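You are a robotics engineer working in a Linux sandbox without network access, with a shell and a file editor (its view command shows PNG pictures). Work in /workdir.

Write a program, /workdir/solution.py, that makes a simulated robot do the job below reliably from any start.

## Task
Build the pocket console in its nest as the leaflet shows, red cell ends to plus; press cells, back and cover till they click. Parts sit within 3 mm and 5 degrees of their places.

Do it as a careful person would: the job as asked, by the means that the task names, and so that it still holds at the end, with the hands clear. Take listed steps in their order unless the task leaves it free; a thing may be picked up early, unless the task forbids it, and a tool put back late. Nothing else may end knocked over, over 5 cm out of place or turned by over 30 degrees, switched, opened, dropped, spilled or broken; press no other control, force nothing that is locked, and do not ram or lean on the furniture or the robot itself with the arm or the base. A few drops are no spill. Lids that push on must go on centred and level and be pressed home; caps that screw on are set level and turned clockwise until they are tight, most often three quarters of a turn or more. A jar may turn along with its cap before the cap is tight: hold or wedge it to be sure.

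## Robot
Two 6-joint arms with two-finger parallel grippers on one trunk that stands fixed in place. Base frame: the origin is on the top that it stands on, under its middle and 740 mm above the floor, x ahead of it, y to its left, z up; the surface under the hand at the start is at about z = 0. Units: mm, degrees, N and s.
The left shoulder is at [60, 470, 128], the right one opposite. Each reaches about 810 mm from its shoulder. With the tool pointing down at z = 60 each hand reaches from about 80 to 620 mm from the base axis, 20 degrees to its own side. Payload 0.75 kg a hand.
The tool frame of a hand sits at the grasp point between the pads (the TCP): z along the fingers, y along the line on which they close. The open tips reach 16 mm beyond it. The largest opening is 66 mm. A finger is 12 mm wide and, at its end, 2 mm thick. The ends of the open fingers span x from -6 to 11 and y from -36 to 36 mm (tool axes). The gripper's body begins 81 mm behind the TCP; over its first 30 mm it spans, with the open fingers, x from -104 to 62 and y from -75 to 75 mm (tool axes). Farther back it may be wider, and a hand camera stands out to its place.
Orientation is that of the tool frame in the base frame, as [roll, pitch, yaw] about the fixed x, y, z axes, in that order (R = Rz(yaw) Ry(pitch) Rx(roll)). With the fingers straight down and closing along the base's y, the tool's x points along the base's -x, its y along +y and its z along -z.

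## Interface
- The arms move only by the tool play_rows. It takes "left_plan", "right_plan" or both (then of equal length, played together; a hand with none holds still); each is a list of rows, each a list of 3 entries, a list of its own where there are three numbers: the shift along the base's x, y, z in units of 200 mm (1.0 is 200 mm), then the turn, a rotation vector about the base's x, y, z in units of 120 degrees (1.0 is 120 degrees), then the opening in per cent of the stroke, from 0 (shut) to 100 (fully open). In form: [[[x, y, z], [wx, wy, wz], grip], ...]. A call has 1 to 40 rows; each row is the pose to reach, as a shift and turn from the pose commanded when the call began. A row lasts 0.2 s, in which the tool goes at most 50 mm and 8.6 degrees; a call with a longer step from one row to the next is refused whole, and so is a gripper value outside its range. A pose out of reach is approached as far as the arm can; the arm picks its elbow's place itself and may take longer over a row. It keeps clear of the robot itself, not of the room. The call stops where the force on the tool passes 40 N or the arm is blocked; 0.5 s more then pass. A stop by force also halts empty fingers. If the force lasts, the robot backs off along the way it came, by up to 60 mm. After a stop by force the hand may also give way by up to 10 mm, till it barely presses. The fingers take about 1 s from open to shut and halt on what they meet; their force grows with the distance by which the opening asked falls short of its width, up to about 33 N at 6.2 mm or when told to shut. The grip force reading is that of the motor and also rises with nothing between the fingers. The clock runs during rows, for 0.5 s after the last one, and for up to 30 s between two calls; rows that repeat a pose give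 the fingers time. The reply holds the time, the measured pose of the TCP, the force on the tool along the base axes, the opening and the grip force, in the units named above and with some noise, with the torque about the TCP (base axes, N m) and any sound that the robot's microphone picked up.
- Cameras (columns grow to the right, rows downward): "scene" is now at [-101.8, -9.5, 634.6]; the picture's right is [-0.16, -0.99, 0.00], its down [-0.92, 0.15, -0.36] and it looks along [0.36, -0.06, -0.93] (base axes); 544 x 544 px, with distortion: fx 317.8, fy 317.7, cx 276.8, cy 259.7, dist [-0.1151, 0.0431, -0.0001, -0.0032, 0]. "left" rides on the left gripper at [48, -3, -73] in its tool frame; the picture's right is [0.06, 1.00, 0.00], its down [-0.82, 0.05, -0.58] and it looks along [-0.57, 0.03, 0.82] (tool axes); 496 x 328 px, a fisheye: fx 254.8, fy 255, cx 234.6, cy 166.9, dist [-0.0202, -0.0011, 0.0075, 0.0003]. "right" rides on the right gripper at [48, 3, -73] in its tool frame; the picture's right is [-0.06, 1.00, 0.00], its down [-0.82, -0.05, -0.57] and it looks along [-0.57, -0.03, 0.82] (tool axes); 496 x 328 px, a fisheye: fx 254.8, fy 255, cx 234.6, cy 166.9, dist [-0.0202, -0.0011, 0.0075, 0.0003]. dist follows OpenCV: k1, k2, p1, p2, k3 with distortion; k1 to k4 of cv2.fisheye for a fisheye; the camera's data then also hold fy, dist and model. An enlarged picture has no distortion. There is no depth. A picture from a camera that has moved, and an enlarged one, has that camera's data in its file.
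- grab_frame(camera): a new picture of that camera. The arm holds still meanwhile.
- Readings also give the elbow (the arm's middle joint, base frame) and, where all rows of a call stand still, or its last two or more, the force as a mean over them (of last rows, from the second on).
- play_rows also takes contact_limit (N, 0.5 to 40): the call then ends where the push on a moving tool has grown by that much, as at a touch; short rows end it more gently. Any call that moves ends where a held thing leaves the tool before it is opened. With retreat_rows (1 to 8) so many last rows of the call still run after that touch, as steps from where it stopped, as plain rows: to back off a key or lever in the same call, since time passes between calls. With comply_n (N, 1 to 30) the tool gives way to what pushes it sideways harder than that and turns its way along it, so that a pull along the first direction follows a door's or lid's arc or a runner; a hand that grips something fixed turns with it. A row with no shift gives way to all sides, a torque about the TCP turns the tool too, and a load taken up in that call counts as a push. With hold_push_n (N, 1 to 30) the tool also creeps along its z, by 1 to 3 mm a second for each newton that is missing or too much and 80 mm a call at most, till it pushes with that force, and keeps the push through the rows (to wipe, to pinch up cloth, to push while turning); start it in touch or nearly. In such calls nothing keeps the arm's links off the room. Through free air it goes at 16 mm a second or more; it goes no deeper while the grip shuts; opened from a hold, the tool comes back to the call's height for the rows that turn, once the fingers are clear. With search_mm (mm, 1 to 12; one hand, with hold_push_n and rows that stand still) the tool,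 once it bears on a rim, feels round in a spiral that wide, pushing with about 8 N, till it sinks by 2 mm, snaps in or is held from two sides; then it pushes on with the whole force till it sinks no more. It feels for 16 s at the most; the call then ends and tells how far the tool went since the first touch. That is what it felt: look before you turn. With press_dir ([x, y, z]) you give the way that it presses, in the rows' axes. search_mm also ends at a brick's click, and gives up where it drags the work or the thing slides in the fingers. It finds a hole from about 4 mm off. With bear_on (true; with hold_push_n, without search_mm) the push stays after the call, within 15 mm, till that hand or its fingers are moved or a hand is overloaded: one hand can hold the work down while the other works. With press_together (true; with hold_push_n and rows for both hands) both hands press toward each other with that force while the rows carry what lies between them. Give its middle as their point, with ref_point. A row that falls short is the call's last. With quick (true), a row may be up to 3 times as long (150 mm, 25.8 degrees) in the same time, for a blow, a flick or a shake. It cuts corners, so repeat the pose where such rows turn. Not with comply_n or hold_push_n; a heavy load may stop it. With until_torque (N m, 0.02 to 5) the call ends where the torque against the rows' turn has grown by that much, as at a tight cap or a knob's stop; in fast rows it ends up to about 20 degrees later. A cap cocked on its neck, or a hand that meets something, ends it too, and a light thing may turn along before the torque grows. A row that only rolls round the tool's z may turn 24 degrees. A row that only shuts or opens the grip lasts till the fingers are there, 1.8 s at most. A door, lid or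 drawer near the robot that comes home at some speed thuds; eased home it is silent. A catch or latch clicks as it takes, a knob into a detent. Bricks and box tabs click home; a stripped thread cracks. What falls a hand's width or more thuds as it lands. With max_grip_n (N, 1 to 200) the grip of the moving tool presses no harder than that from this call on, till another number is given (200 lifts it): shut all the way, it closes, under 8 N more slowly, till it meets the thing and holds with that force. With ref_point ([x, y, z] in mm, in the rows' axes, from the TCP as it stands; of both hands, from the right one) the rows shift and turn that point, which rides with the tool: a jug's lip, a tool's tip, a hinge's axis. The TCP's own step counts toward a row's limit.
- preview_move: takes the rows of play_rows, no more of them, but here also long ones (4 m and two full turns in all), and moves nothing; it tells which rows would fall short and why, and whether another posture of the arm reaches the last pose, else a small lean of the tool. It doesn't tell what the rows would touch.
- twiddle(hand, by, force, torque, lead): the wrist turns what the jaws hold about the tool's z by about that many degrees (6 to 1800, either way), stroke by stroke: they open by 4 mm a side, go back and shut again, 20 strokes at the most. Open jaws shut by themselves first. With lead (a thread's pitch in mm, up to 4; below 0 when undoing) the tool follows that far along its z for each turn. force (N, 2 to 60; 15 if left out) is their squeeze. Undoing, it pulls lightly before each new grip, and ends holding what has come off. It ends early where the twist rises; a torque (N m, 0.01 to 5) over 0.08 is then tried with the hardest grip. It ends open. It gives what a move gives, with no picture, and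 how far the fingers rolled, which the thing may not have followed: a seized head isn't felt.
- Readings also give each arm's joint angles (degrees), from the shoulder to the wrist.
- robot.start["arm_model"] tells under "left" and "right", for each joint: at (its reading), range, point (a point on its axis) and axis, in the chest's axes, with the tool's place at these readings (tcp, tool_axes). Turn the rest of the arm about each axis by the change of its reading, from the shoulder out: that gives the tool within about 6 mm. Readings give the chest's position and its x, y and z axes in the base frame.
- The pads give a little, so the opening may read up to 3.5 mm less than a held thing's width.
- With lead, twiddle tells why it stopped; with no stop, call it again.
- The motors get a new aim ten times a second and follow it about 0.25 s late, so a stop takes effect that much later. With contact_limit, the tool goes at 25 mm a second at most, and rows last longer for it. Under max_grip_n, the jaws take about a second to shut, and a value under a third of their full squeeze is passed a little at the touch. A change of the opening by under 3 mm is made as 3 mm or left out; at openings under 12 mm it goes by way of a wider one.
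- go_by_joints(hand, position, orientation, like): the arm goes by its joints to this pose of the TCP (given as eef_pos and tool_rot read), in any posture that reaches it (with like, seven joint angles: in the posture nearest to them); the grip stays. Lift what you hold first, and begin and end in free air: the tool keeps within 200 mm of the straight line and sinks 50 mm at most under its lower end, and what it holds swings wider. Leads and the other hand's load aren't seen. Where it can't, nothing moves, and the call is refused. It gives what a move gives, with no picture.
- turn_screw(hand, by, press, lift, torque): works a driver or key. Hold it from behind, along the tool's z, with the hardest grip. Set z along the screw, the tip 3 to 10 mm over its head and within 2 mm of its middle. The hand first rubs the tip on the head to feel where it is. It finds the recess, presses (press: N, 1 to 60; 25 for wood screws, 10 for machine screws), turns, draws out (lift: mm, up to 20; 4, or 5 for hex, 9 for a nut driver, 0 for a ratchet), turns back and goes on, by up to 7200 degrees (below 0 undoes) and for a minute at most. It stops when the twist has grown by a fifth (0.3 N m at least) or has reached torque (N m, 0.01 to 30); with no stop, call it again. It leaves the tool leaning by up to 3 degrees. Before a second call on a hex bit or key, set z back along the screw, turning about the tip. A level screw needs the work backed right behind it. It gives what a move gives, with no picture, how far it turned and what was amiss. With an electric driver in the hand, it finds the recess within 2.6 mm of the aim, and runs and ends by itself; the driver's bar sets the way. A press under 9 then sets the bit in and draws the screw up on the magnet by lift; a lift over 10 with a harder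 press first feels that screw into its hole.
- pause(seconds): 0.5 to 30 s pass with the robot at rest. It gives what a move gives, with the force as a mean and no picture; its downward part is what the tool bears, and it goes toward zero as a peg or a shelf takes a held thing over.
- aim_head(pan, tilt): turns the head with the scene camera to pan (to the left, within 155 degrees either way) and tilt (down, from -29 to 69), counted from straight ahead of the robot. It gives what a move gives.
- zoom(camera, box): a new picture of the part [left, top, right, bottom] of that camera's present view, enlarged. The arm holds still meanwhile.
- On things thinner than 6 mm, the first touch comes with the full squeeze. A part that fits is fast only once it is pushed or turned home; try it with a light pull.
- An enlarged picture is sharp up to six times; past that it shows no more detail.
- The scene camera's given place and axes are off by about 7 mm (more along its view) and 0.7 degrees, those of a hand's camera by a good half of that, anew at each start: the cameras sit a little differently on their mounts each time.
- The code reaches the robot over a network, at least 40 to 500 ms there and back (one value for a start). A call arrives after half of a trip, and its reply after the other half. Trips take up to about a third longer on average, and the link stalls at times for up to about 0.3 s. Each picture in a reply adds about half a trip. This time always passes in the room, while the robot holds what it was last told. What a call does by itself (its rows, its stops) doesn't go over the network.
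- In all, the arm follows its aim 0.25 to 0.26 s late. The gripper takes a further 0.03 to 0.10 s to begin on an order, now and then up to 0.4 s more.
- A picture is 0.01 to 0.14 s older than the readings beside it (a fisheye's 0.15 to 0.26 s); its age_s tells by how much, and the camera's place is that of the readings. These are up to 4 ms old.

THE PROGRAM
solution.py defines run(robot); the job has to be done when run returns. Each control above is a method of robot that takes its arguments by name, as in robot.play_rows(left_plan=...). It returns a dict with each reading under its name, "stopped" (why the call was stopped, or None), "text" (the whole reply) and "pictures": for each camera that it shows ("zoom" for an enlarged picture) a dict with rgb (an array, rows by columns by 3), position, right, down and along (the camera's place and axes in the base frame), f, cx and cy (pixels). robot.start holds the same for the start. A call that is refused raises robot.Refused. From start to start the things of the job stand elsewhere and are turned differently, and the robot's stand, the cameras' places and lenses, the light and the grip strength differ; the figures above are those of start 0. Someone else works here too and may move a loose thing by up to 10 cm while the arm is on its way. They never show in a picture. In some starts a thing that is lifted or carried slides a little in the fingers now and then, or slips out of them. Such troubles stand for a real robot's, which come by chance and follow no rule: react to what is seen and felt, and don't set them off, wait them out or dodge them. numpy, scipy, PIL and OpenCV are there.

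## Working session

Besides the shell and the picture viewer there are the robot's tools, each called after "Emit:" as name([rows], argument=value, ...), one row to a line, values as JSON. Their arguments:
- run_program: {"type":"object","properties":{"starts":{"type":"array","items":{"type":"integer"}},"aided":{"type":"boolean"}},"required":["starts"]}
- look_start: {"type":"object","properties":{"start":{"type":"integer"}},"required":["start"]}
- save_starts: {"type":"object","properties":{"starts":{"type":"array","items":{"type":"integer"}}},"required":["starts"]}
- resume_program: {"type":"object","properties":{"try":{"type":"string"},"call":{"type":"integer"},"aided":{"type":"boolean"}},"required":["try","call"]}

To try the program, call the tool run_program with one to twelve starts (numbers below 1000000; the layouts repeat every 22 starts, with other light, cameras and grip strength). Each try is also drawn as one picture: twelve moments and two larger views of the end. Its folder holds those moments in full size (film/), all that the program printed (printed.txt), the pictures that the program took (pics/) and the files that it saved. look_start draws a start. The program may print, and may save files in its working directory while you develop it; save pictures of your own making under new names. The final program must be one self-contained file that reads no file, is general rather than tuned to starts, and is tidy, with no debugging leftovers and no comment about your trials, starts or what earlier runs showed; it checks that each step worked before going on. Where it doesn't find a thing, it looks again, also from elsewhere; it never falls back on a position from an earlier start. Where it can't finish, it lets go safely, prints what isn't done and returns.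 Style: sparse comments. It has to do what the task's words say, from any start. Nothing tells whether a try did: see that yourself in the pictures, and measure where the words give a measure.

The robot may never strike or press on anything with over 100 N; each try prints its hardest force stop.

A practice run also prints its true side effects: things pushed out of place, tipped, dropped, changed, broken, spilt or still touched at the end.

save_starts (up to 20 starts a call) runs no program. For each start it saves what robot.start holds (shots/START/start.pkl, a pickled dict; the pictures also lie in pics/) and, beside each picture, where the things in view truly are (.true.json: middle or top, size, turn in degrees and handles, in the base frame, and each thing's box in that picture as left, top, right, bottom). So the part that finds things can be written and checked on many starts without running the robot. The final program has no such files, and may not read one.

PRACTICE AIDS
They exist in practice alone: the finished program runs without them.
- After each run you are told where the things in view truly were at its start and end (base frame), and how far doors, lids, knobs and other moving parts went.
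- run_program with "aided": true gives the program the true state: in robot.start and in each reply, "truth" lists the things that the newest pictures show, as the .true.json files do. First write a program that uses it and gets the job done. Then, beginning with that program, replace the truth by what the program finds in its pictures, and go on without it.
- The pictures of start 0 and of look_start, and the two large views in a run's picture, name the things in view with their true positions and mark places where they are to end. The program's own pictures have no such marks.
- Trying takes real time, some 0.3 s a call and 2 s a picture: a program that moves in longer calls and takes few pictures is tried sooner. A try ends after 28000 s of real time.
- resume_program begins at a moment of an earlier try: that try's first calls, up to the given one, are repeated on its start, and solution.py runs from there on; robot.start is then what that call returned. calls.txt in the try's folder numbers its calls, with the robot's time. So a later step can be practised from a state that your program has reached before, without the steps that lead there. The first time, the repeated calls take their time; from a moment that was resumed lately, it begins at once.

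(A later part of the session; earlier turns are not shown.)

```bash
cd /workdir && cat src/f_arm.py
```

```text
# ---------------------------------------------------------------- the arms

class Trouble(Exception):
    """A step did not work out."""


class NoWay(Trouble):
    """A move was not begun, because it cannot be made."""


class Listener:
    """The robot, with a count of the catches heard to take, less those heard to spring open."""

    def __init__(self, robot):
        self.robot, self.start, self.Refused, self.clicks = robot, robot.start, robot.Refused, 0

    def __getattr__(self, control):
        def call(**arguments):
            reply = getattr(self.robot, control)(**arguments)
            heard = str(reply.get("heard"))
            self.clicks += heard.count("snap") + heard.count("click") - heard.count("pop")
            return reply

        return call


TIP = pose([3.7, 0, 15.3], rot([0, 0.4, 0]))


def approach(hand):
    """The way in which a hand comes up to its work."""
    return hand[:3, 2] if slant(hand) > 28 else np.array([0, 0, -1.0])


class Calibration:
    """Kalman filter for the errors of the arms and the head, and for where the fixtures stand."""

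    def __init__(self):
        self.x, self.P, self.slots = np.zeros(0), np.zeros((0, 0)), {}

    def enter(self, key, value, spread):
        if key not in self.slots:
            self.slots[key] = slice(len(self.x), len(self.x) + len(value))
            self.x, self.P = np.r_[self.x, value], block_diag(self.P, np.eye(len(value)))
        slot = self.slots[key]
        self.P[slot], self.P[:, slot] = 0, 0
        self.x[slot], self.P[slot, slot] = value, np.diag(np.square(spread))

    def of(self, key):
        return self.x[self.slots[key]]

    def miss(self, eye, fixture, seen, centre, x):
        """How far the fixture's place is from where the eye saw it, and how that changes with the estimate."""
        def at(x):
            return gap(eye.posed(x[self.slots[eye]]) @ seen @ centre, fixture.posed(x[self.slots[fixture]]) @ centre)

        r, J = at(x), np.zeros((6, len(x)))
        for k in np.r_[self.slots[eye], self.slots[fixture]]:
            J[:, k] = (at(x + 0.01 * (np.arange(len(x)) == k)) - r) / 0.01
        return r, J

    def doubt(self, eye, fixture):
        J = self.miss(eye, fixture, inv(eye.T) @ fixture.T, np.eye(4), self.x)[1]
        return np.sqrt(np.trace((J @ self.P @ J.T)[:3, :3]))

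    def observe(self, eye, fixture, found):
        """Takes in a fit of a fixture; what the errors do not explain becomes the eye's trim for that place."""
        seen, centre = inv(eye.T) @ found.T, shift(*apply(inv(found.T), found.centre))
        slot, x, eye.trim = self.slots[fixture], self.x, np.zeros(3)
        self.P[slot, slot] += np.diag(np.square([0.15, 0.15, 0.02, 0.05]))
        noise = 2 * found.doubt + np.diag(np.square([0.3, 0.3, 0.3, 0.12, 0.12, 0.12]))
        for _ in range(2):
            r, J = self.miss(eye, fixture, seen, centre, x)
            r = r + J @ (self.x - x)
            S = J @ self.P @ J.T + noise
            surprise = r @ np.linalg.solve(S, r)
            gain = self.P @ J.T @ np.linalg.inv(S + noise * max(0.0, surprise / 12 - 1))
            x = self.x - gain @ r
        self.x, self.P = x, self.P - gain @ J @ self.P
        unexplained = self.miss(eye, fixture, seen, centre, x)[0][:3]
        eye.trim = np.linalg.solve(np.eye(3) + found.doubt[:3, :3] / 0.8 ** 2, unexplained)


class Eye:
    """Something that carries a camera."""

    def __init__(self, robot, name, calibration, picture):
        self.robot, self.name, self.calibration = robot, name, calibration
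        self.lens, self.camera, self.trim = View(picture), np.eye(4), np.zeros(3)

    @property
    def T(self):
        return self.posed(self.calibration.of(self))

    def picture(self, point=None, radius=0.0):
        """The whole picture, or an enlarged one of a ball round a point."""
        self.settle()
        if point is None:
            return self.placed(View(self.robot.grab_frame(camera=self.name)["pictures"][self.name]))
        lens = self.lens
        lens.T = self.T @ self.camera
        half = np.clip(radius * scale(lens, point), lens.size[0] / 12, lens.size.min() / 2 - 1)
        u, v = np.clip(lens.project(point), half, lens.size - half)
        reply = self.robot.zoom(camera=self.name, box=[float(e) for e in (u - half, v - half, u + half, v + half)])
        return self.placed(View(reply["pictures"]["zoom"]))

    def settle(self):
        """Waits till the camera has come to rest."""


class Head(Eye):
    def __init__(self, robot, calibration):
        super().__init__(robot, "scene", calibration, robot.start["pictures"]["scene"])
        self.pan = None
        self.aim(0)

    def aim(self, pan):
        if pan != self.pan:
            self.robot.aim_head(pan=pan, tilt=68)
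            self.pan, self.mount = pan, View(self.robot.grab_frame(camera="scene")["pictures"]["scene"]).T
            self.calibration.enter(self, np.zeros(6), [7, 7, 9, 0.7, 0.7, 0.7])

    def posed(self, errors):
        return shift(*self.trim) @ nudge(self.mount, errors)

    def placed(self, view):
        view.T, view.own = self.T, []
        return view


class Play:
    """A cloud of guesses at each joint's dead band, narrowed by how the joints answer small commands."""

    BAND = np.array([0.28, 1.05, 0.5, 0.14, 0.25, 0.15])
    CREEP = np.array([0.085, 0.03, 0.1, 0.2, 0.12, 0.2])
    random = np.random.default_rng(0)

    def __init__(self, middle, turning):
        self.turning = turning
        self.middle = middle + self.scatter([0.035, 0.1, 0.07, 0.04, 0.07, 0.07], 0.13)
        self.band = self.BAND * (1 + self.scatter([0.2, 0.08, 0.15, 0.2, 0.25, 0.2], 0))

    def scatter(self, each, turned):
        noise = self.random.normal(size=(200, 9))
        return noise[:, :6] * each + turned * noise[:, 6:] @ self.turning.T

    def motion(self, lag):
        beyond = lag[..., None, :] - self.middle
        return beyond - (1 - self.CREEP) * np.clip(beyond, -self.band, self.band)

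    def learn(self, lag, moved):
        guessed = self.motion(lag) + self.scatter(0.035, 0.035)
        state = np.c_[self.middle, self.band]
        a, b = state - state.mean(0), guessed - guessed.mean(0)
        state += (moved - guessed) @ np.linalg.solve(b.T @ b, b.T @ a)
        self.middle, self.band = state[:, :6] + self.scatter(0.04, 0.045), np.maximum(state[:, 6:], 0.04)

    def best(self, lag, coupling, slopes, goal):
        """The change of the first three joints' commands that comes nearest to a goal for slopes @ motion."""
        wanted = np.linalg.solve(slopes[:3] @ coupling, goal[:3])
        mean, spread = (self.middle.mean(0) - lag)[:3] + wanted, np.diag((self.BAND[:3] + np.abs(wanted) / 2) ** 2)
        for _ in range(6):
            tries = self.random.multivariate_normal(mean, spread, 100)
            misses = self.motion(lag + tries @ coupling.T) @ slopes.T - goal
            cost = np.sum(misses.mean(1) ** 2 + 0.4 * misses.var(1), 1) + 0.1 * np.sum(tries ** 2, 1)
            best = tries[np.argsort(cost)[:12]]
            mean, spread = best[:4].mean(0), 1.5 * np.cov(best.T)
        return best[0]


class Arm(Eye):
    """Moves one hand in the calibrated frame, making up for each joint's sag and friction."""

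    FRICTION = np.array([0.2, 1.0, 0.38, 0.08, 0.12, 0.12])
    STIFFNESS = np.array([130.0, 130.0, 227.0, 78.0, 100.0, 20.0])
    HULL = np.array([(-2, 1.1, -22, 79), (-22.5, 19, -60.3, 74.8), (16.8, 19.6, -63.6, 75.3)])

    def __init__(self, robot, name, calibration, tray):
        start = robot.start
        super().__init__(robot, name, calibration, start["pictures"][name])
        chest = pose(start["chest position"], Rotation.from_matrix(np.array(start["chest axes"]).T).as_matrix())
        self.chain = Chain(start["arm_model"][name], chest)
        self.base, self.tray = self.chain.point[1], tray
        self.stand_by = shift(205, np.sign(self.base[1]) * 330, 170) @ DOWN
        calibration.enter(self, np.zeros(12), [0.8, 0.6, 0.4, 3, 3, 3, 0.4, 0.4, 0.6, 0.25, 0.25, 0.25])
        self.play, self.lost, self.calibrated = None, True, False
        self.read(start)
        self.camera = inv(self.tool @ TIP) @ self.lens.T
        self.command, self.opening, self.squeeze, self.load = self.tool, 66, 15.0, None

    def read(self, reply):
        name = self.name
        self.tool = pose(reply[name + "_eef_pos"],
                         Rotation.from_euler("xyz", reply[name + "_tool_rot"], degrees=True).as_matrix())
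        self.q = self.chain.ik(self.tool, np.array(reply[name + "_joint angles"])[self.chain.live])
        self.width, self.still = reply[name + "_grip_width"], False

    def settle(self):
        for _ in range(3):
            if not self.still:
                before = self.T
                self.send([self.command])
                self.still = np.linalg.norm(gap(before, self.T)[:3]) < 0.35

    def placed(self, view):
        view.T, view.own = self.T @ self.camera, [(jaws(round(2 * self.width) / 2), self.T)]
        return view

    def errors(self, errors=None):
        errors = self.calibration.of(self) if errors is None else errors
        return errors[:6], TIP @ nudge(np.eye(4), errors[6:])

    def posed(self, errors=None, q=None):
        offsets, tip = self.errors(errors)
        return shift(*self.trim) @ self.chain.fk((self.q if q is None else q) + offsets) @ tip

    def solve(self, T, near=None, margin=8):
        """Joint readings that put the hand at T with the wrist unflipped, or None."""
        offsets, tip = self.errors()
        tool = shift(*-self.trim) @ T @ inv(tip)
        if near is None:
            out = tool[:3, 3] - 220 * tool[:3, 2] - self.base
            waist = self.chain.at[0] + self.chain.axis[0, 2] * wrap(np.degrees(
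                np.arctan2(out[1], out[0]) - np.arctan2(*(self.chain.point[4] - self.base)[1::-1])))
            near = np.array([waist, 0.0, 110.0, 0.0, 70.0, 0.0])
            axis = self.chain.forward(near)[1][3:, 5]
            level = between(tool[:3, 2], self.chain.fk(near)[:3, 2]) @ tool[:3, :3]
            near[5] = rotvec(level @ self.chain.fk(near)[:3, :3].T) @ axis
        q = self.chain.ik(tool, near + offsets)
        if np.abs(gap(self.chain.fk(q), tool)).max() > 0.01:
            return None
        q = wrap(q - offsets)
        within = np.all((q > self.chain.range[:, 0] + margin) & (q < self.chain.range[:, 1] - margin))
        return q if within and abs(q[3]) < 110 - 2 * margin and min(q[2], q[4]) > 6 + 2 * margin else None

    def above(self, T, height):
        """The pose that much higher, set more upright where the arm's reach asks for it."""
        upright = pose(T[:3, 3], between(T[:3, 2], [0, 0, -1.0]) @ T[:3, :3])
        poses = [shift(z=height) @ blend(T, upright, s) for s in (0, 0.3, 0.6, 1)]
        return next((P for P in poses if self.solve(P, margin=3) is not None), poses[0])

    def joints(self, T, near=None):
        q = self.solve(T, near, margin=2)
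        if q is None:
            raise NoWay(f"the {self.name} arm cannot reach {np.round(T[:3, 3])}")
        return q

    def route(self, poses, q=None):
        """Joint readings through the poses that keep the fingertips on straight lines."""
        path = [self.q if q is None else q]
        for T in poses:
            a = path[-1]
            b = self.joints(T, a if np.linalg.norm(gap(self.posed(q=a), T)[3:]) < 30 else None)
            A, B = (apply(self.chain.fk(end), TIP[:3, 3]) for end in (a, b))
            length = np.linalg.norm(B - A)
            steps = np.linspace(0, 1, 2 + int(max(length / (14 if self.load else 30), np.abs(b - a).max() / 7)))
            for s in np.r_[steps[1:-1], 0.15 * steps[-2] + 0.85]:
                q = a + s * (b - a)
                on_line = pose(A + s * (B - A), (self.chain.fk(q) @ TIP)[:3, :3])
                path.append(self.chain.ik(on_line @ inv(TIP), q))
            path.append(b)
        return path[1:]

    def batches(self, poses):
        """Cuts commanded poses into the rows of calls."""
        steps, start, last = [], self.command, self.command
        for T in poses:
            d = gap(last, T)
            n = int(max(np.linalg.norm(d[:3]) / 48, np.linalg.norm(d[3:]) / 8.4)) + 1
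            steps, last = steps + [blend(last, T, (i + 1) / n) for i in range(n)], T
        while steps:
            rows = []
            while steps and len(rows) < 40 and not (rows and np.linalg.norm(rows[-1][1]) > 1.37):
                last = steps.pop(0)
                d = gap(start, last)
                rows.append([(d[:3] / 200).tolist(), (d[3:] / 120).tolist(), self.opening / 0.66])
            start = last
            yield {self.name + "_plan": rows}, last

    def lead(self, q):
        """By how much the joints' commands exceed their readings when friction bears none of the arm's weight."""
        reach = np.linalg.norm((self.chain.fk(q)[:3, 3] - self.base)[:2])
        return np.array([0, -0.5 - 0.0017 * reach, -0.3, 0, 0.02, 0])

    def at_rest(self, q):
        return self.chain.fk(q + self.lead(q))

    def send(self, poses):
        for plan, self.command in self.batches(poses):
            reply = self.robot.play_rows(max_grip_n=self.squeeze, **plan)
            self.read(reply)
            if reply["stopped"]:
                self.command, self.lost, self.play = self.tool, True, None
                raise Trouble(f"the {self.name} arm was stopped: {reply['stopped']}")

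    def leeway(self, q, width=66):
        """About how far the fingers keep from where the robot will not let them go, next to its own foot."""
        balls = np.vstack([(self.HULL + [0, width / 2, 0, 0]) * [1, s, 1, 1] for s in SIGNS])
        at = apply(turn(z=15) @ shift(*-self.base[:2]) @ self.at_rest(q) @ TIP, balls[:, :3])
        return np.min(np.linalg.norm(np.maximum(np.abs(at) - [31, 37, 71.5], 0), axis=1) - balls[:, 3])

    def can_follow(self, path):
        """Asks the robot whether its own body is out of the way along these readings, and just beside them."""
        rows, turned = [], np.zeros(3)
        for q in path[::-1 - len(path) // 40][::-1]:
            T = self.at_rest(q)
            margin = np.r_[3 * unit((self.base - T[:3, 3])[:2]), -2] * min(1.0, np.abs(q - self.q).max() / 30)
            d = gap(self.command, shift(*margin) @ T)
            turned = min(d[3:], d[3:] - 360 * unit(d[3:]), key=lambda same: np.linalg.norm(same - turned))
            rows.append([(d[:3] / 200).tolist(), (turned / 120).tolist(), self.opening / 0.66])
        return "fall short" not in self.robot.preview_move(**{self.name + "_plan": rows})["text"]

    def keep_up(self, aim):
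        if np.abs(self.q - aim).max() > 4:
            self.command, self.lost = self.at_rest(self.q), True
            raise Trouble(f"the {self.name} arm fell short")

    def regain(self):
        """Commands the present pose outright, in free air, so that the command is known again."""
        T = self.at_rest(self.q)
        like = np.zeros(7)
        like[self.chain.live] = self.q
        angles = Rotation.from_matrix(T[:3, :3]).as_euler("xyz", True)
        with suppress(self.robot.Refused):
            self.read(self.robot.go_by_joints(hand=self.name, position=T[:3, 3].tolist(),
                                              orientation=angles.tolist(), like=like.tolist()))
            self.command, self.lost, self.play = T, False, None

    def follow(self, path):
        """Goes along joint readings, leaning into each joint's friction on the way and easing off at the end."""
        aims, way, last = [], np.zeros(6), self.q
        for q in path:
            way = np.where(np.abs(q - last) > 0.012, np.sign(q - last), way)
            aims.append(self.chain.fk(q + self.lead(q) + way * self.FRICTION))
            last = q
        self.play = None
        eased = self.chain.fk(last + self.lead(last) + way * self.FRICTION * [0, 0.6, 0, 0, 0, 0])
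        self.send(aims + [aims[-1], eased])
        self.keep_up(last)

    def move(self, *poses):
        self.follow(self.route(poses))

    def slopes(self):
        """The fingertips' motion for each joint."""
        tool, J = self.chain.forward(self.q)
        J[:3] += np.radians(np.cross(J[3:].T, tool[:3, :3] @ TIP[:3, 3]).T)
        return J

    def wind(self, force):
        """How far the joints' commands must lead for the fingertips to exert a force."""
        return np.degrees(np.degrees(force @ self.slopes()[:3])) / 1000 / self.STIFFNESS

    def left(self, T):
        """The shift of the load, or of the empty fingertips, that is left till the hand is at T."""
        point = self.load.local if self.load else np.eye(4)
        return gap(self.T @ point, T @ point)[:3]

    def align(self, T, within):
        """Turns the hand like T; the robot follows turns only to some tenths of a degree."""
        for _ in range(5):
            miss = gap(self.T, T)[3:]
            if abs(miss[2]) < within and np.linalg.norm(miss[:2]) < within + 0.6:
                return
            self.play = None
            self.send([nudge(self.command @ TIP, np.r_[np.zeros(3), miss]) @ inv(TIP)] * 2)
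            self.keep_up(self.chain.ik(self.command, self.q))

    def step(self, move, T, force=np.zeros(3), least=-np.inf):
        """Shifts the fingertips a little, turned like T; learns from it if they made the least share of the move."""
        before, slopes, wind = self.q, self.slopes(), self.wind(force)
        aim = self.chain.ik(self.command, before)
        rates = np.linalg.inv(self.chain.forward(aim)[1])
        self.play = self.play or Play(self.lead(before), rates[:, 3:])
        shifting = np.linalg.inv(rates[:3, :3])
        weights = np.r_[1, 1, 0.85, np.full(3, 0.1 + (self.load.shape.size / 200 if self.load else 0))]
        goal = np.r_[move, np.clip(gap(self.T, T)[3:], -1, 1)]
        change = self.play.best(aim - before - wind, rates[:, :3] @ shifting, weights[:, None] * slopes, weights * goal)
        self.send([shift(*shifting @ change) @ self.command] * 2)
        aim = self.chain.ik(self.command, before) - wind
        self.keep_up(aim - self.lead(before))
        if slopes[:3] @ (self.q - before) @ move / (move @ move + 1e-6) > least:
            self.play.learn(aim - before, self.q - before)

    def creep(self, T, within=(0.4, 0.7), pace=3.0, tries=14):
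        """Steps to T through free air, keeping to the line of approach."""
        axis = approach(T)
        for _ in range(tries):
            left = self.left(T)
            along, across = left @ axis, left - (left @ axis) * axis
            if np.linalg.norm(across) < within[0] and abs(along) < within[1]:
                break
            on = np.clip(0.75 * along, -pace, pace) * np.clip(2 - np.linalg.norm(across) / (within[0] + 0.6), 0, 1)
            self.step(np.clip(across, -4, 4) + on * axis, T)

    def guide(self, T, bound=0.0, pace=1.5):
        """Goes to T along the line of approach, unless something stops the hand; gives the way that is left.

        Over the last stretch, as long as bound, it lets itself be led a little to the side.
        """
        axis = approach(T) * np.sign(self.left(T) @ approach(T))
        force, along = 0.0, self.left(T) @ axis
        while along > 0.4 and force < 2.5:
            across, before = np.clip(self.left(T) - along * axis, -1.2, 1.2), along
            if along < bound:
                across *= max(0.0, 1 - 0.5 / (np.linalg.norm(across) + 1e-6))
            self.step(across + min(along + 0.1, pace) * axis, T, force * axis, 0.2)
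            along = self.left(T) @ axis
            force = force + 0.7 if before - along < 0.3 else max(0.0, force - 0.4 * (before - along))
        self.step(np.zeros(3), T, least=np.inf)
        return self.left(T) @ axis

    def push(self, way):
        """Winds the joints up so that the fingertips press that way by some newtons more."""
        aim = self.chain.ik(self.command, self.q)
        self.send([self.chain.fk(aim + self.wind(force * way)) for force in (1.0, 2.0, 3.0)])

    def set_opening(self, width):
        width = int(np.clip(round(width), 0, 66))
        if width != self.opening:
            self.opening = width
            self.send([self.command] * 3)

    def find_fingers(self):
        """Measures how the camera sits on the hand."""
        sights, spread, guesses = [], (5, 5, 5, 0.4, 0.4, 0.4), []
        for width, sides in ((66, (-33, 33)), (24, (0,))):
            self.set_opening(width)
            views = [self.picture(apply(self.T, [0, y, -4]), 26) for y in sides]
            for view in views:
                view.T = self.camera
            sights.append((views, jaws(self.width)))
        for start in sorted(product(range(-15, 16, 3), repeat=3), key=np.linalg.norm):
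            T = fit(*sights[0], shift(*start), reach=3, spread=spread, prior=np.eye(4), count=100).T
            guesses.append([fit(*sight, T, reach=1, spread=spread, prior=np.eye(4), centre=np.zeros(3))
                            for sight in sights])
            if min(found.score for found in guesses[-1]) > 0.95:
                break
        fits = max(guesses, key=lambda pair: pair[0].score + pair[1].score)
        if min(found.score for found in fits) < 0.6:
            raise Trouble(f"the {self.name} fingers were not made out")
        weights = [np.linalg.inv(found.doubt) for found in fits]
        mean = np.linalg.solve(sum(weights), sum(w @ gap(np.eye(4), found.T) for w, found in zip(weights, fits)))
        self.camera = inv(nudge(np.eye(4), mean)) @ self.camera
        self.set_opening(66)
```

```bash
cd /workdir && cat src/g_bench.py
```

```text
# ---------------------------------------------------------------- the things on the bench

class Fixture:
    """A tray, or the face in its nest; the calibration keeps its place."""

    def __init__(self, name, calibration, shape, under=None):
        self.name, self.calibration, self.shape, self.under = name, calibration, shape, under

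    @staticmethod
    def posed(place):
        return shift(*place[:3]) @ turn(z=place[3])

    @property
    def T(self):
        return self.posed(self.calibration.of(self))


class Part:
    """A loose part; it is on a fixture, another part or a hand, or on nothing while its place is unknown.

    It goes from its home on a tray to its seat on a base, and meets that seat's rim at the entry height.
    turns is the order of its symmetry about z, and axis the one that it is round about, if any.
    pitch is the hand's lean at which its camera sees enough of the part.
    drop is the last bit that it slides in by itself, and proud how high it may stand till it is pressed home.
    tilts are other ways in which it can lie in its seat; a shaky part can topple there till the board is over it.
    """

    def __init__(self, name, shape, tray, home, base, seat, entry, grips, presses=(), turns=1, axis=None, pitch=0,
                 squeeze=24.0, drop=0.0, proud=0.0, tilts=(), shaky=False):
        self.name, self.shape, self.tray, self.base, self.seat, self.entry = name, shape, tray, base, seat, entry
        self.grips, self.presses, self.turns, self.axis, self.tilts = grips, presses, turns, axis, tilts
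        self.pitch, self.squeeze, self.drop, self.proud, self.shaky = pitch, squeeze, drop, proud, shaky
        self.on, self.local = (None, None) if home is None else (tray, shift(*home))
        self.home, self.known, self.sought, self.pressed, self.misses = self.local, home is not None, 0, 0, []
        self.points = np.vstack([skin(solid, max(1.2, shape.size / 25)) for solid in shape.solids])

    @property
    def T(self):
        return self.on.T @ self.local

    @property
    def middle(self):
        return apply(self.T, self.shape.middle)

    def put(self, on, T):
        self.on, self.local = on, inv(on.T) @ T

    def like(self, T, other):
        """Of the poses that look the same as T, the one turned most like the other."""
        if self.axis is not None:
            return pose(T[:3, 3], between(other[:3, self.axis], T[:3, self.axis]) @ other[:3, :3])
        return max((T @ turn(z=360 * k / self.turns) for k in range(self.turns)),
                   key=lambda same: np.trace(same[:3, :3].T @ other[:3, :3]))


class Grip:
    """Jaws closing to a width on a band at a height, their ends reaching past it by the bite; or from end to end."""

    def __init__(self, width, height, bite=0.0, sides=range(0, 360, 15), endwise=False, x=0.0, y=0.0):
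        self.width, self.bite, self.sides, self.endwise, self.centre = width, bite, sides, endwise, (x, y, height)

    def hand(self, side, pitch=0.0):
        tip = turn(x=np.sign(pitch) * 90) if self.endwise else turn(y=pitch)
        return shift(*self.centre) @ turn(z=side) @ tip @ shift(z=-self.bite) @ DOWN

    def pitches(self):
        sizes = np.array([90] if self.endwise else [0, 10, 20, 26, 32, 38, 45, 60, 75, 90, 105, 120, 135, 142, 150])
        return np.unique([sizes, -sizes])


def parts_list(face, keys, boards):
    """The parts in the leaflet's order."""
    across_x, across_y = (-90, 90), (0, 180)
    key_grips = [Grip(12.6, 8.5, 1.6), Grip(12.6, 9.6, 1.4), Grip(12.6, 6.6, 1.2), Grip(11, 5.5, 1.5, endwise=True)]
    board = Part("board", board_shape(), boards, (2, 0, 14.4), face, shift(z=33.3), 3.9,
                 [Grip(49.4, 7, 1.5, across_y, x=x) for x in (13, -13)])
    back = Part("back", back_shape(), boards, (76, 0, 4), face, shift(z=WALL), 3,
                [Grip(57.8, 10, 2, across_x, y=y) for y in (0, 53, -53)],
                [Grip(49, 16.6, 0, across_x), Grip(40, 16.6, 0, across_x, y=45), Grip(40, 16.6, 0, across_x, y=-45)],
                turns=2, proud=2.5)
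    return [
        Part("speaker", speaker_shape(), keys, None, face, shift(-16, 47, FLOOR), 2.6,
             [Grip(12, 6.7, 1.3), Grip(18, 2.4, 1.3), Grip(8.1, 4, 1.5, endwise=True)], axis=2),
        Part("screen", screen_shape(), keys, (52, 46, 10), face, shift(z=FLOOR), 3.8,
             [Grip(49.5, 4.2, 1.7, across_y), Grip(39.5, 4.2, 1.7, across_x)]),
        *[Part(name, round_key_shape(paint), keys, None, face, shift(x, y, 16.8), 5.3, key_grips, axis=2, drop=2)
          for name, paint, x, y in (("teal key", TEAL, 9, 42), ("orange key", ORANGE, 1, 57))],
        Part("cross key", cross_key_shape(), keys, None, face, shift(-3, -50, 16.95), 5.2,
             [Grip(25, 9.4, 1.5), Grip(25, 8.2, 1.6), Grip(11, 5.5, 1.5, endwise=True)], turns=4, pitch=-20, drop=1),
        *[Part(name, shoulder_key_shape(), keys, (-50.5, home, 10), face, shift(27.55, seat, FLOOR), 9.9,
               [Grip(7.75, 6.5, 1.7, across_x), Grip(21.2, 4.7, 0.5, across_y, x=3),
                Grip(25.8, 4.7, 1.2, across_y, x=-2.5)], tilts=(-25, -10, 10, 25), shaky=True)
          for name, home, seat in (("left shoulder key", 34, 52), ("right shoulder key", -30, -52))],
        Part("oval pad", oval_pad_shape(), keys, (-2, -58, 10), face, shift(5, 49.5, 25.3) @ turn(z=28.07), 2.6,
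             [Grip(14.7, 4.9, 1.4, across_x)], turns=2, squeeze=10),
        Part("round pad", round_pad_shape(), keys, (54, -60, 10), face, shift(-3, -50, 24.9), 2.8,
             [Grip(25.1, 5, 1.1)], turns=4, squeeze=10),
        board,
        *[Part(name, cell_shape(), boards, (home, -46, 14.2), board, shift(seat, 0, 7.3), 8.5,
               [Grip(10, 0, 2.0, across_x)], [Grip(14, 5, 0, across_y)], axis=1, proud=4.5)
          for name, home, seat in (("far cell", -56, 13), ("near cell", -88, -13))],
        back,
        Part("cover", cover_shape(), boards, (-72, 46, 11.6), back, shift(z=13.7), 3.1,
             [Grip(width, height, bite, sides) for height, bite in ((5.7, 1.3), (4, 0))
              for width, sides in ((46.4, across_x), (56.2, across_y))],
             [Grip(20, 7, 0, across_x)], turns=2, proud=2, tilts=(180,))]


GOOD = 0.62
YAWS = np.array([0, 30, -30, 60, -60, 90, -90, 120, -120, 150, -150, 180])


def vantage(point, distance, yaw, slant):
    """The hand's pose whose camera sees a point over the fingers, slant degrees from the upright."""
    T = turn(z=yaw) @ turn(y=20 - slant) @ DOWN
    seen = np.array([44, 0, -88]) + rot([0, -20, 0]) @ [0, 0, distance]
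    return pose(point - T[:3, :3] @ seen, T[:3, :3])


class Bench:
    """What stands where, and how to get a hand there and look at it."""

    def __init__(self, robot):
        self.robot, self.calibration = robot, Calibration()
        self.head = Head(robot, self.calibration)
        self.face = Fixture("face", self.calibration, face_shape(), nest_shape())
        self.keys = Fixture("key tray", self.calibration, key_tray_shape())
        self.boards = Fixture("board tray", self.calibration, board_tray_shape())
        self.left = Arm(robot, "left", self.calibration, self.boards)
        self.right = self.busy = Arm(robot, "right", self.calibration, self.keys)
        self.fixtures, self.parts = [], parts_list(self.face, self.keys, self.boards)

    def bodies(self, *without):
        known = [part for part in self.parts if self.ground(part) is not None]
        return ([TABLE, FEET] + [(fixture.under, fixture.T) for fixture in self.fixtures if fixture.under]
                + [(thing.shape, thing.T) for thing in self.fixtures + known if thing not in without])

    def clutter(self):
        return [POST, (CLUTTER, shift(*self.face.T[:3, 3]))] if self.face in self.fixtures else [POST]

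    def ground(self, thing):
        """The fixture or hand that a thing rests on in the end."""
        while isinstance(thing, Part):
            thing = thing.on
        return thing if isinstance(thing, Arm) or thing in self.fixtures else None

    def nearest(self, point):
        return min(self.fixtures, key=lambda f: (f.under or f.shape).clearance(apply(inv(f.T), [point]), 400))

    def level(self, point, *without):
        """The height of what lies under a point."""
        return 200 - cast(self.bodies(*without), np.r_[point[:2], 200], np.array([[0, 0, -1.0]]))[0][0]

    def hidden(self, point, part, arm, hand):
        """Whether something other than the part stands between a point and the camera of a hand so placed."""
        eye = (hand @ arm.camera)[:3, 3]
        return cast(self.bodies(part), eye, unit([point - eye]))[0][0] < np.linalg.norm(point - eye) - 15

    def clearance(self, points, bodies, within=4.0):
        return min(shape.clearance(apply(inv(T), points), within) for shape, T in bodies)

    def room_for(self, hand, width, bodies):
        """The gap that the fingers keep; the hand's bulk must keep 8 mm more."""
        fingers, bulk = hand_points(width)
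        return min(self.clearance(apply(hand, fingers), bodies),
                   self.clearance(apply(hand, bulk), bodies + self.clutter(), 12) - 8)

    # ---- moving

    def skyline(self, arm, poses):
        """The height of the tallest thing along a way."""
        line = np.vstack([np.linspace(A[:2, 3], B[:2, 3], 20) for A, B in zip(poses, poses[1:])])
        reach, tops = 45 + (arm.load.shape.size if arm.load else 0), [13.0]
        for shape, P in self.bodies(arm.load)[2:]:
            near = cdist(apply(P, shape.middles)[:, :2], line).min(1) < shape.radii + reach
            tops += [apply(P, np.r_[s.low, s.high])[:, 2].max() for s, n in zip(shape.solids, near) if n]
        return max(tops)

    def way(self, arm, T, *onward):
        """Joint readings that lead to a pose low over whatever stands between, if one can go on from there."""
        load = [apply(arm.load.local, arm.load.points)] if arm.load else []
        points = np.vstack([*hand_points(round(arm.width)), *load])
        bend, aisle = shift(45) @ blend(arm.T, T, 0.5), [shift(215 - P[0, 3]) @ P for P in (arm.T, T)]
        off_post = [shift(*60 * unit(P[:2, 3])) @ P for P in (arm.T, T)]
        vias = [], [bend], aisle[:1], aisle, off_post
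        for floor, via in [*product((0, 70, 110, 160), vias), (110, [arm.stand_by])]:
            stops = [arm.T, *via, T]
            top = self.skyline(arm, stops)
            rises = [max(top + 8 - apply(P, points)[:, 2].min(), floor - P[2, 3]) for P in stops]
            stops = [arm.above(P, rise) if rise > 1 else P for P, rise in zip(stops, rises)]
            with suppress(NoWay):
                path = arm.route(stops[int(rises[0] <= 1):] + [T] * int(rises[-1] > 1))
                hands = [arm.posed(q=q) for q in [arm.q] + path]
                aloft = [P for P in hands if min(np.linalg.norm(np.delete(gap(P, end), 2)) for end in (arm.T, T)) > 12]
                rooms = [self.room_for(P, round(arm.width), [TABLE, FEET]) for P in hands]
                if (all(apply(P, points)[:, 2].min() > top + 4 for P in aloft)
                        and min(rooms) > min(rooms[0], rooms[-1], 2) - 1
                        and arm.can_follow(path + arm.route(onward, path[-1]))):
                    return path
        return None

    def travel(self, arm, T):
        path = self.way(arm, T)
        if path is None:
            raise NoWay(f"the {arm.name} hand has no way to {np.round(T[:3, 3])}")
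        arm.follow(path)
        if arm.lost:
            arm.regain()

    def park(self, arm):
        if np.linalg.norm(gap(arm.T, arm.stand_by)) > 30:
            self.travel(arm, arm.stand_by)

    def take_turn(self, arm):
        self.park(self.left if arm is self.right else self.right)
        self.busy = arm
        if not arm.calibrated:
            self.calibrate(arm)

    def view_from(self, arm, point, distance, yaws, slant):
        """Goes to the first of the vantages that is free and in easy reach, and tells its yaw."""
        bodies = self.bodies(arm.load)
        for further, steeper in ((0, 0), (30, 0), (60, 0), (0, 20), (30, 20), (30, 35), (100, 0), (60, 35)):
            for yaw in yaws:
                T = vantage(point, distance + further, yaw, min(slant + steeper, 65))
                q = arm.solve(T)
                if q is not None and arm.leeway(q) > 8 and self.room_for(T, round(arm.width), bodies) > 3.9:
                    with suppress(NoWay):
                        self.travel(arm, T)
                        return yaw
        raise NoWay(f"the {arm.name} hand has no view of {np.round(point)}")

    # ---- fixtures

    def around(self, *without):
        bodies = self.bodies(*without)
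        return lambda view: bodies + view.own

    def hunt(self, view, fixture, reach):
        """Fits a fixture that may be well off its expected place."""
        others, shape, best = self.around(fixture)(view), fixture.shape, Fit(fixture.T)
        sight, wide = unit(view.T[:3, 3] - fixture.T[:3, 3]), (20, 20, 20, 5, 5, 5)
        for depth in (0, 8, -8, 16, -16):
            T = slide(view, shape, shift(*depth * sight) @ fixture.T, others, reach, (-6, -3, 0, 3, 6))[0]
            for span in (6, 3):
                moved = [(s, T @ inv(fixture.T) @ P) for s, P in others[2:-len(view.own) or None]]
                found = fit([view], shape, T, moved + view.own + [(TABLE[0], T)], span, wide)
                T = found.T
            best = max(best, found, key=lambda f: f.score * min(1, f.count / 60))
        return best

    def survey(self, eye, fixture, views=None, centre=None):
        """Measures a fixture, and with it the eye's own errors; tells whether it was made out."""
        views = views or [eye.picture()]
        doubt, found = self.calibration.doubt(eye, fixture), Fit(fixture.T)
        if doubt < 2:
            found = fit(views, fixture.shape, fixture.T, self.around(fixture), 1.5, (2, 2, 1.5, 1, 1, 1), centre=centre)
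        if found.score < GOOD + 0.08:
            found = max(found, self.hunt(views[0], fixture, np.clip(3 * doubt, 10, 40)), key=lambda f: f.score)
        if found.score < GOOD or found.count < 40:
            return False
        if np.linalg.norm(gap(found.T, fixture.T)[:2]) > 2.5 + 4 * doubt:
            self.calibration.enter(fixture, self.calibration.of(fixture), [20, 20, 0.3, 10])
        self.calibration.observe(eye, fixture, found)
        return True

    def overview(self, fixture):
        return self.head.picture(fixture.T[:3, 3] + [0, 0, 10], 1.15 * fixture.shape.size + 25)

    def find_fixture(self, fixture):
        """Searches the head's picture for a fixture; tells whether it was found."""
        if fixture in self.fixtures:
            self.fixtures.remove(fixture)
        group = [(shape, np.eye(4)) for shape in (fixture.shape, fixture.under) if shape]
        group += [(part.shape, part.local) for part in self.parts if part.on is fixture]
        sheet = Sheet(self.head.picture(), self.bodies(), np.array([160, 0, 10.0]), (180, 430), 3.0)
        self.fixtures.append(fixture)
        merit, yaw = sheet.merit(group, np.arange(-60, 61, 4))
        for spot in sheet.peaks(merit, fixture.shape.size, 3):
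            self.calibration.enter(fixture, [*sheet.points[spot][:2], 0, yaw[spot]], [12, 12, 0.7, 3])
            if self.survey(self.head, fixture, [self.overview(fixture)]):
                return True
        return False

    def look_round(self):
        """Lets the head check that the fixtures stand where they are thought to."""
        self.park(self.left)
        self.park(self.right)
        for fixture in list(self.fixtures):
            place = self.calibration.of(fixture).copy()
            if not (self.survey(self.head, fixture, [self.overview(fixture)]) or self.find_fixture(fixture)):
                self.calibration.enter(fixture, place, [1.5, 1.5, 0.3, 1])  # something lies on it

    def calibrate(self, arm):
        inward = -np.sign(arm.base[1])
        self.park(arm)
        arm.find_fingers()
        for fixture, distance, yaw, slant in ((arm.tray, 220, 0, 20), (arm.tray, 190, 90 * inward, 40),
                                              (self.face, 180, 90 * inward, 15), (self.face, 170, 0, 30)):
            for attempt in range(3):
                self.view_from(arm, fixture.T[:3, 3], distance + 25 * attempt, yaw + YAWS, slant)
                if self.survey(arm, fixture):
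                    break
                if attempt:
                    self.look_round()
            else:
                raise Trouble(f"the {arm.name} hand could not measure the {fixture.name}")
        arm.calibrated = True
```

```bash
cd /workdir && cat src/j_job.py
```

```text
# ---------------------------------------------------------------- the job

TRIES, FLUSH = 12, 1.8


class Builder(Planner):
    @property
    def clicked(self):
        return self.robot.clicks > 0

    def pick(self, arm, part):
        def hand(back):
            return part.T @ local @ shift(z=-back)

        part.known = False
        by_foot = np.linalg.norm((part.middle - arm.base)[:2]) < 160  # the robot lets narrow jaws come nearer to it
        if by_foot:
            self.park(arm)
        arm.set_opening(max(grip.width for grip in part.grips) + 8 if by_foot else 66)
        grip, local, opening = self.choose_grasp(arm, part)
        arm.opening = min(arm.opening, opening + 14 * (self.room_for(hand(24), opening + 14, self.bodies(part)) > 2))
        self.travel(arm, hand(24))
        self.glance(arm, part.middle)
        part.misses.append(hand(0))
        found = self.measure(self.close_up(arm, part), part, (6, 6, 0.25, 1, 1, 6))
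        if found is None:
            raise Trouble(f"the {part.name} is not where it was")
        part.put(part.on, found)
        arm.opening = min(66, opening)
        arm.move(hand(13))
        arm.align(hand(0), 1.0)
        arm.creep(hand(6), (0.6, 1.5), 5.0)
        left = arm.guide(hand(0), pace=2.0)
        if left > 1.0:
            raise Trouble(f"the fingers did not get round the {part.name}")
        if left < -0.9:
            arm.creep(hand(0), (0.8, 0.7), tries=4)
        arm.squeeze = part.squeeze
        arm.set_opening(0)
        if not -4 < arm.width - grip.width < 2:
            arm.set_opening(opening)
            raise Trouble(f"the {part.name} was not gripped")
        on, start = part.on, arm.T
        part.put(arm, part.T)
        part.local[1, 3] -= apply(part.local, grip.centre)[1]
        part.misses.pop()
        arm.load, arm.span, arm.hold = part, grip.width, part.local
        self.look_in_hand(arm)
        arm.guide(shift(z=5) @ arm.T, 5, 2.5)
        if isinstance(on, Part) and not self.stays(arm, on):
            arm.guide(start, 5)
            self.let_go(arm, on)
            part.pressed = 0
            raise Trouble(f"the {part.name} is wedged in the {on.name}")
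        arm.move(shift(z=17) @ arm.T)

    def stays(self, arm, part):
        found = self.measure(self.close_up(arm, part), part, (1.5, 1.5, 1.5, 2, 2, 1))
        return found is not None and np.linalg.norm(gap(part.T, found)[:3]) < 2

    def look_in_hand(self, arm):
        """Measures the load; it is taken to sit as deep in the fingers as before, unless it has clearly slid."""
        part, axes = arm.load, arm.T[:3, :3]
        if arm.width < arm.span - 4.5:
            raise Trouble(f"the {part.name} has slipped out")
        view, centre = self.close_up(arm, part), shift(*part.shape.middle)
        free = self.measure(view, part, (3, 0.6, 3, 3, 12, 6), None, axes)
        if free is None:
            return False
        part.put(arm, free)
        slid = gap(arm.hold @ centre, part.local @ centre)
        if abs(slid[2]) > (2.6 if part.axis == 1 else 1.3) or abs(slid[4]) > 7:
            arm.hold = part.local
        firm = self.measure(view, part, (3, 0.4, 0.2, 2, 2, 6), arm.T @ arm.hold, axes)
        part.put(arm, free if firm is None else firm)
        return True

    def let_go(self, arm, on):
        part, arm.load = arm.load, None
        part.put(on, part.T)
        bodies, span = self.bodies(part), round(arm.span)
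        spares = (spare for spare in (12, 9, 7, 5) if self.room_for(arm.T, span + spare, bodies) > 0.3)
        arm.set_opening(span + next(spares, 3))
        arm.creep(arm.T @ shift(z=-7), (1.0, 2.5), 2.0, 8)
        arm.move(arm.T @ shift(z=-18))

    def set_down(self, arm):
        part = arm.load
        for _ in range(2):
            rest = self.resting(arm, part, part.local, arm.span)
            if rest is None:
                raise Trouble(f"there is no place to lay the {part.name} down")
            self.travel(arm, shift(z=16) @ rest @ inv(part.local))
            if self.glance(arm, rest[:3, 3]):
                break
            self.look_round()
        else:
            raise Trouble(f"the {arm.tray.name} is not made out")
        arm.move(shift(z=7) @ rest @ inv(part.local))
        arm.guide(rest @ inv(part.local), 1.0, 2.0)
        self.let_go(arm, arm.tray)

    def sight_base(self, arm, part):
        base = part.base
        seen = self.glance(arm, apply(base.T, part.seat[:3, 3]))
        if isinstance(base, Part):
            found = self.measure(self.close_up(arm, base), base, (1.5, 1.5, 0.3, 0.5, 0.5, 1))
            seen = found is not None
            if seen:
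                base.put(base.on, found)
        if not seen:
            raise Trouble(f"the {base.name} is not made out")

    def unload(self, arm):
        """Takes the push off a held part, lest its catch take short of home; if it has taken, pushes the part home."""
        eased = not self.clicked
        if eased:
            arm.push(1.5 * UP)
        if self.clicked:
            arm.push(-(2.5 + 1.5 * eased) * UP)
            arm.push(4 * UP)

    def seat(self, arm, seat):
        """Lowers the held part into its seat and lets go of it."""
        def hand(up):
            return shift(z=up) @ part.base.T @ seat @ inv(part.local)

        part = arm.load
        large, rim = part.shape.size > 60, part.entry
        for side in (-55, 55) if large else (0,):
            self.travel(arm, shift(side) @ hand(rim + 14))
            self.sight_base(arm, part)
        self.look_in_hand(arm)
        self.travel(arm, hand(rim + 7))
        for peck in range(7):
            aside = turn(z=137 * peck) @ [0.5 * (peck > 1), 0, 0, 1]
            arm.align(hand(0), min(1.0, 20 / part.shape.size))
            arm.creep(hand(rim + 3), (0.7, 1.0))
            if part.name != "board":  # it hides the whole face
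                self.sight_base(arm, part)
            if not self.look_in_hand(arm):
                raise Trouble(f"the {part.name} is not made out in the hand")
            arm.align(hand(0), min(1.5, 30 / part.shape.size))
            arm.creep(shift(*aside[:3]) @ hand(rim + 2), (0.25, 0.8))
            left = part.drop + arm.guide(shift(*aside[:3]) @ hand(part.drop), rim - 0.8 - part.drop)
            if left < np.clip(rim - 2, 1.2, 2.5) + part.drop / 2 + part.proud:
                if part.presses:
                    self.unload(arm)
                return self.let_go(arm, part.base)
            arm.guide(hand(max(left, rim) + 2.5), max(left, rim) + 2.5, 2.0)
        raise Trouble(f"the {part.name} does not go into its seat")

    def inspect(self, arm, part):
        """Looks at a part's seat from two sides; tells how far the part is off to the side and how high it stands."""
        middle, views = apply(part.base.T @ part.seat, part.shape.middle), []
        arm.opening, lengthwise = 66, part.axis == 1 or part.shaky
        for slant in (10, 40):
            now = heading(arm.T @ DOWN)
            order = sorted(YAWS, key=lambda yaw: (lengthwise and abs(yaw) != 90, abs(wrap(yaw - now))))
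            self.view_from(arm, middle, 105 + 1.3 * part.shape.size, order, slant)
            self.glance(arm, middle)
            views.append(arm.picture(middle, part.shape.size + 8))
        goal, centre = part.base.T @ part.seat, shift(*part.shape.middle)
        seated, spread = part.like(goal, part.T), (3, 3, 3, 6, 6, 0.1 if part.pitch else 6)
        guesses = [part.T, seated] + [nudge(seated @ centre, np.r_[0, 0, 1.5, 0, tilt, 0]) @ inv(centre)
                                      for tilt in (0, *part.tilts)]
        found = max((fit(views, part.shape, T, self.around(part), 2.0, spread, slack=0.1) for T in guesses),
                    key=lambda f: f.evidence)
        part.known = found.score > GOOD - 0.1
        if not part.known:
            return np.inf, np.inf
        part.put(part.base, part.like(found.T, part.T))
        miss = gap(goal @ centre, part.like(found.T, goal) @ centre)
        return np.linalg.norm(miss[:2]), max(miss[2], np.linalg.norm(miss[3:]) * max(1.0, part.shape.size / 40) / 3)

    def press(self, arm, part):
        """Presses on a part with the fingertips, harder till it clicks, a little toward its low end and its seat."""
        part.pressed += 1
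        aside = gap(part.T, part.base.T @ part.seat)[:2]
        way = np.r_[np.clip(4 * part.T[:2, 2] + 0.3 * (aside - np.clip(aside, -0.6, 0.6)), -0.4, 0.4), -1]
        for grip in part.presses:
            hands = [part.T @ grip.hand(side) for side in grip.sides]
            hand = min(hands, key=lambda T: self.swing(arm, T) if self.reachable(arm, T, -2) else np.inf)
            arm.opening = grip.width
            self.travel(arm, shift(z=10) @ hand)
            arm.creep(shift(z=2.5) @ hand, (0.6, 1.0))
            arm.guide(shift(z=-part.proud - 1) @ hand, 8)
            spot = arm.T
            with suppress(Trouble):  # the robot's own stop on force ends the hardest press
                for count in range(12):
                    last = count > 1 and self.clicked
                    if np.linalg.norm(arm.left(spot)[:2]) < 3:
                        arm.push(way)
                    if last:
                        break
            arm.move(shift(z=20) @ arm.T)
            if self.clicked:
                return

    def rise(self, arm):
        """Takes a hand up from its work by the first way that the robot's own body leaves open."""
        outward = unit((arm.T[:3, 3] - arm.base) * [1, 1, 0])
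        ends = [] if arm.load else [arm.above(arm.T @ shift(z=-12), 15)]
        for end in ends + [arm.above(shift(*out * outward) @ arm.T, 25) for out in (0, 10, 25)]:
            with suppress(NoWay):
                if arm.can_follow(arm.route([end])):
                    break
        arm.move(end)

    def recover(self):
        """Gets the hand that was at work clear after a mishap, and lays down what it still holds."""
        arm, part = self.busy, self.busy.load
        if not part and arm.opening == 0:
            arm.opening = min(66, round(arm.width) + 6)
        arm.send([arm.command] * 3)
        if part and arm.width < arm.span - 4.5:
            arm.load, middle = None, part.middle
            fall = middle[2] - self.level(middle, part) - part.shape.middle[2]
            part.put(self.nearest(middle), shift(z=-fall) @ part.T)
        if arm.T[2, 3] < 90:
            self.rise(arm)
        arm.regain()
        if arm.load:
            self.set_down(arm)

    def attempt(self, part):
        """Takes a part a step nearer to being fitted; tells whether it is."""
        def placed():
            return aside < (3.0 if part.presses else 2.0) and high < FLUSH + part.proud

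        if not part.known:
            self.locate(part)
        arm = self.arm_for(part, part.middle)
        self.take_turn(arm)
        near = np.linalg.norm(gap(part.base.T @ part.seat, part.T)[:3]) < 7
        aside, high = self.inspect(arm, part) if near else (np.inf, np.inf)
        if not (near and part.presses):
            self.robot.clicks = 0
        if part.known and not self.clicked and (part.pressed > 2 or not placed()):
            self.pick(arm, part)
            seating = self.look_in_hand(arm) and self.seating(arm, part, part.local, arm.span)
            if not seating:
                self.set_down(arm)
                return False
            part.pressed = self.robot.clicks = 0
            self.seat(arm, seating[1])
            aside, high = self.inspect(arm, part)
        if not part.presses:
            return placed()
        if part.known and (high > FLUSH - 0.3 if self.clicked else placed()):
            self.press(arm, part)
            aside, high = self.inspect(arm, part)
        return self.clicked and max(aside, high) < 3.3 + (part.pressed > 1)

    def fit_in(self, part):
        reason, upset, tries = f"the {part.name} does not stay in its seat", False, 0
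        while tries < TRIES:
            tries += 1 if part.on else 3
            try:
                if upset:
                    self.recover()
                    self.look_round()
                upset = False
                if self.attempt(part):
                    return
            except (Trouble, self.robot.Refused) as trouble:
                reason, upset = str(trouble), True
        raise Trouble(reason)

    def take_stock(self):
        self.park(self.left)
        self.park(self.right)
        for fixture in (self.face, self.keys, self.boards):
            for pan in (self.head.pan, 20, -20, 0):
                self.head.aim(pan)
                if self.find_fixture(fixture):
                    break
            else:
                raise Trouble(f"the {fixture.name} was not found")
        for part in reversed(self.parts):
            if not part.known:
                with suppress(Trouble):
                    self.locate(part)

    def absorb(self, *parts):
        """From now on these parts count as one piece with the face."""
        poses = {part: inv(self.face.T) @ part.T for part in parts}
        self.face.shape = Shape(self.face.shape.solids
                                + [solid.moved(T) for part, T in poses.items() for solid in part.shape.solids])
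        for part in self.parts:
            if part in poses:
                part.on = None
            elif part.base in poses:
                part.base, part.seat = self.face, poses[part.base] @ part.seat

    def finish(self, part):
        if part.name == "board":
            for other in self.parts:
                if other.shaky:
                    self.fit_in(other)
        self.robot.clicks = 0
        self.fit_in(part)
        if part.name == "near cell":
            self.absorb(part.base, *[cell for cell in self.parts if cell.base is part.base])
        if part.name == "back":
            part.local = nudge(part.seat, gap(part.seat, part.like(part.local, part.seat)) * [1, 1, 0, 0, 0, 1])
            self.absorb(part)

    def withdraw(self):
        """Frees the hands and takes them out of the way."""
        arm = self.busy
        for _ in range(3):
            with suppress(Trouble, self.robot.Refused):
                if arm.load or arm.T[2, 3] < 90:
                    self.recover()
                self.park(self.left)
                return self.park(self.right)
        with suppress(Trouble, self.robot.Refused):
            if arm.load:
                arm.guide(shift(z=-arm.T[2, 3]) @ arm.T, pace=3.0)
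                self.let_go(arm, self.nearest(arm.load.middle))


def run(robot):
    builder = Builder(Listener(robot))
    todo = list(builder.parts)
    try:
        builder.take_stock()
        while todo:
            builder.finish(todo[0])
            todo.pop(0)
    except (Trouble, robot.Refused) as trouble:
        print(f"Stopped because {trouble}. Not fitted: {', '.join(part.name for part in todo)}.")
    builder.withdraw()
```

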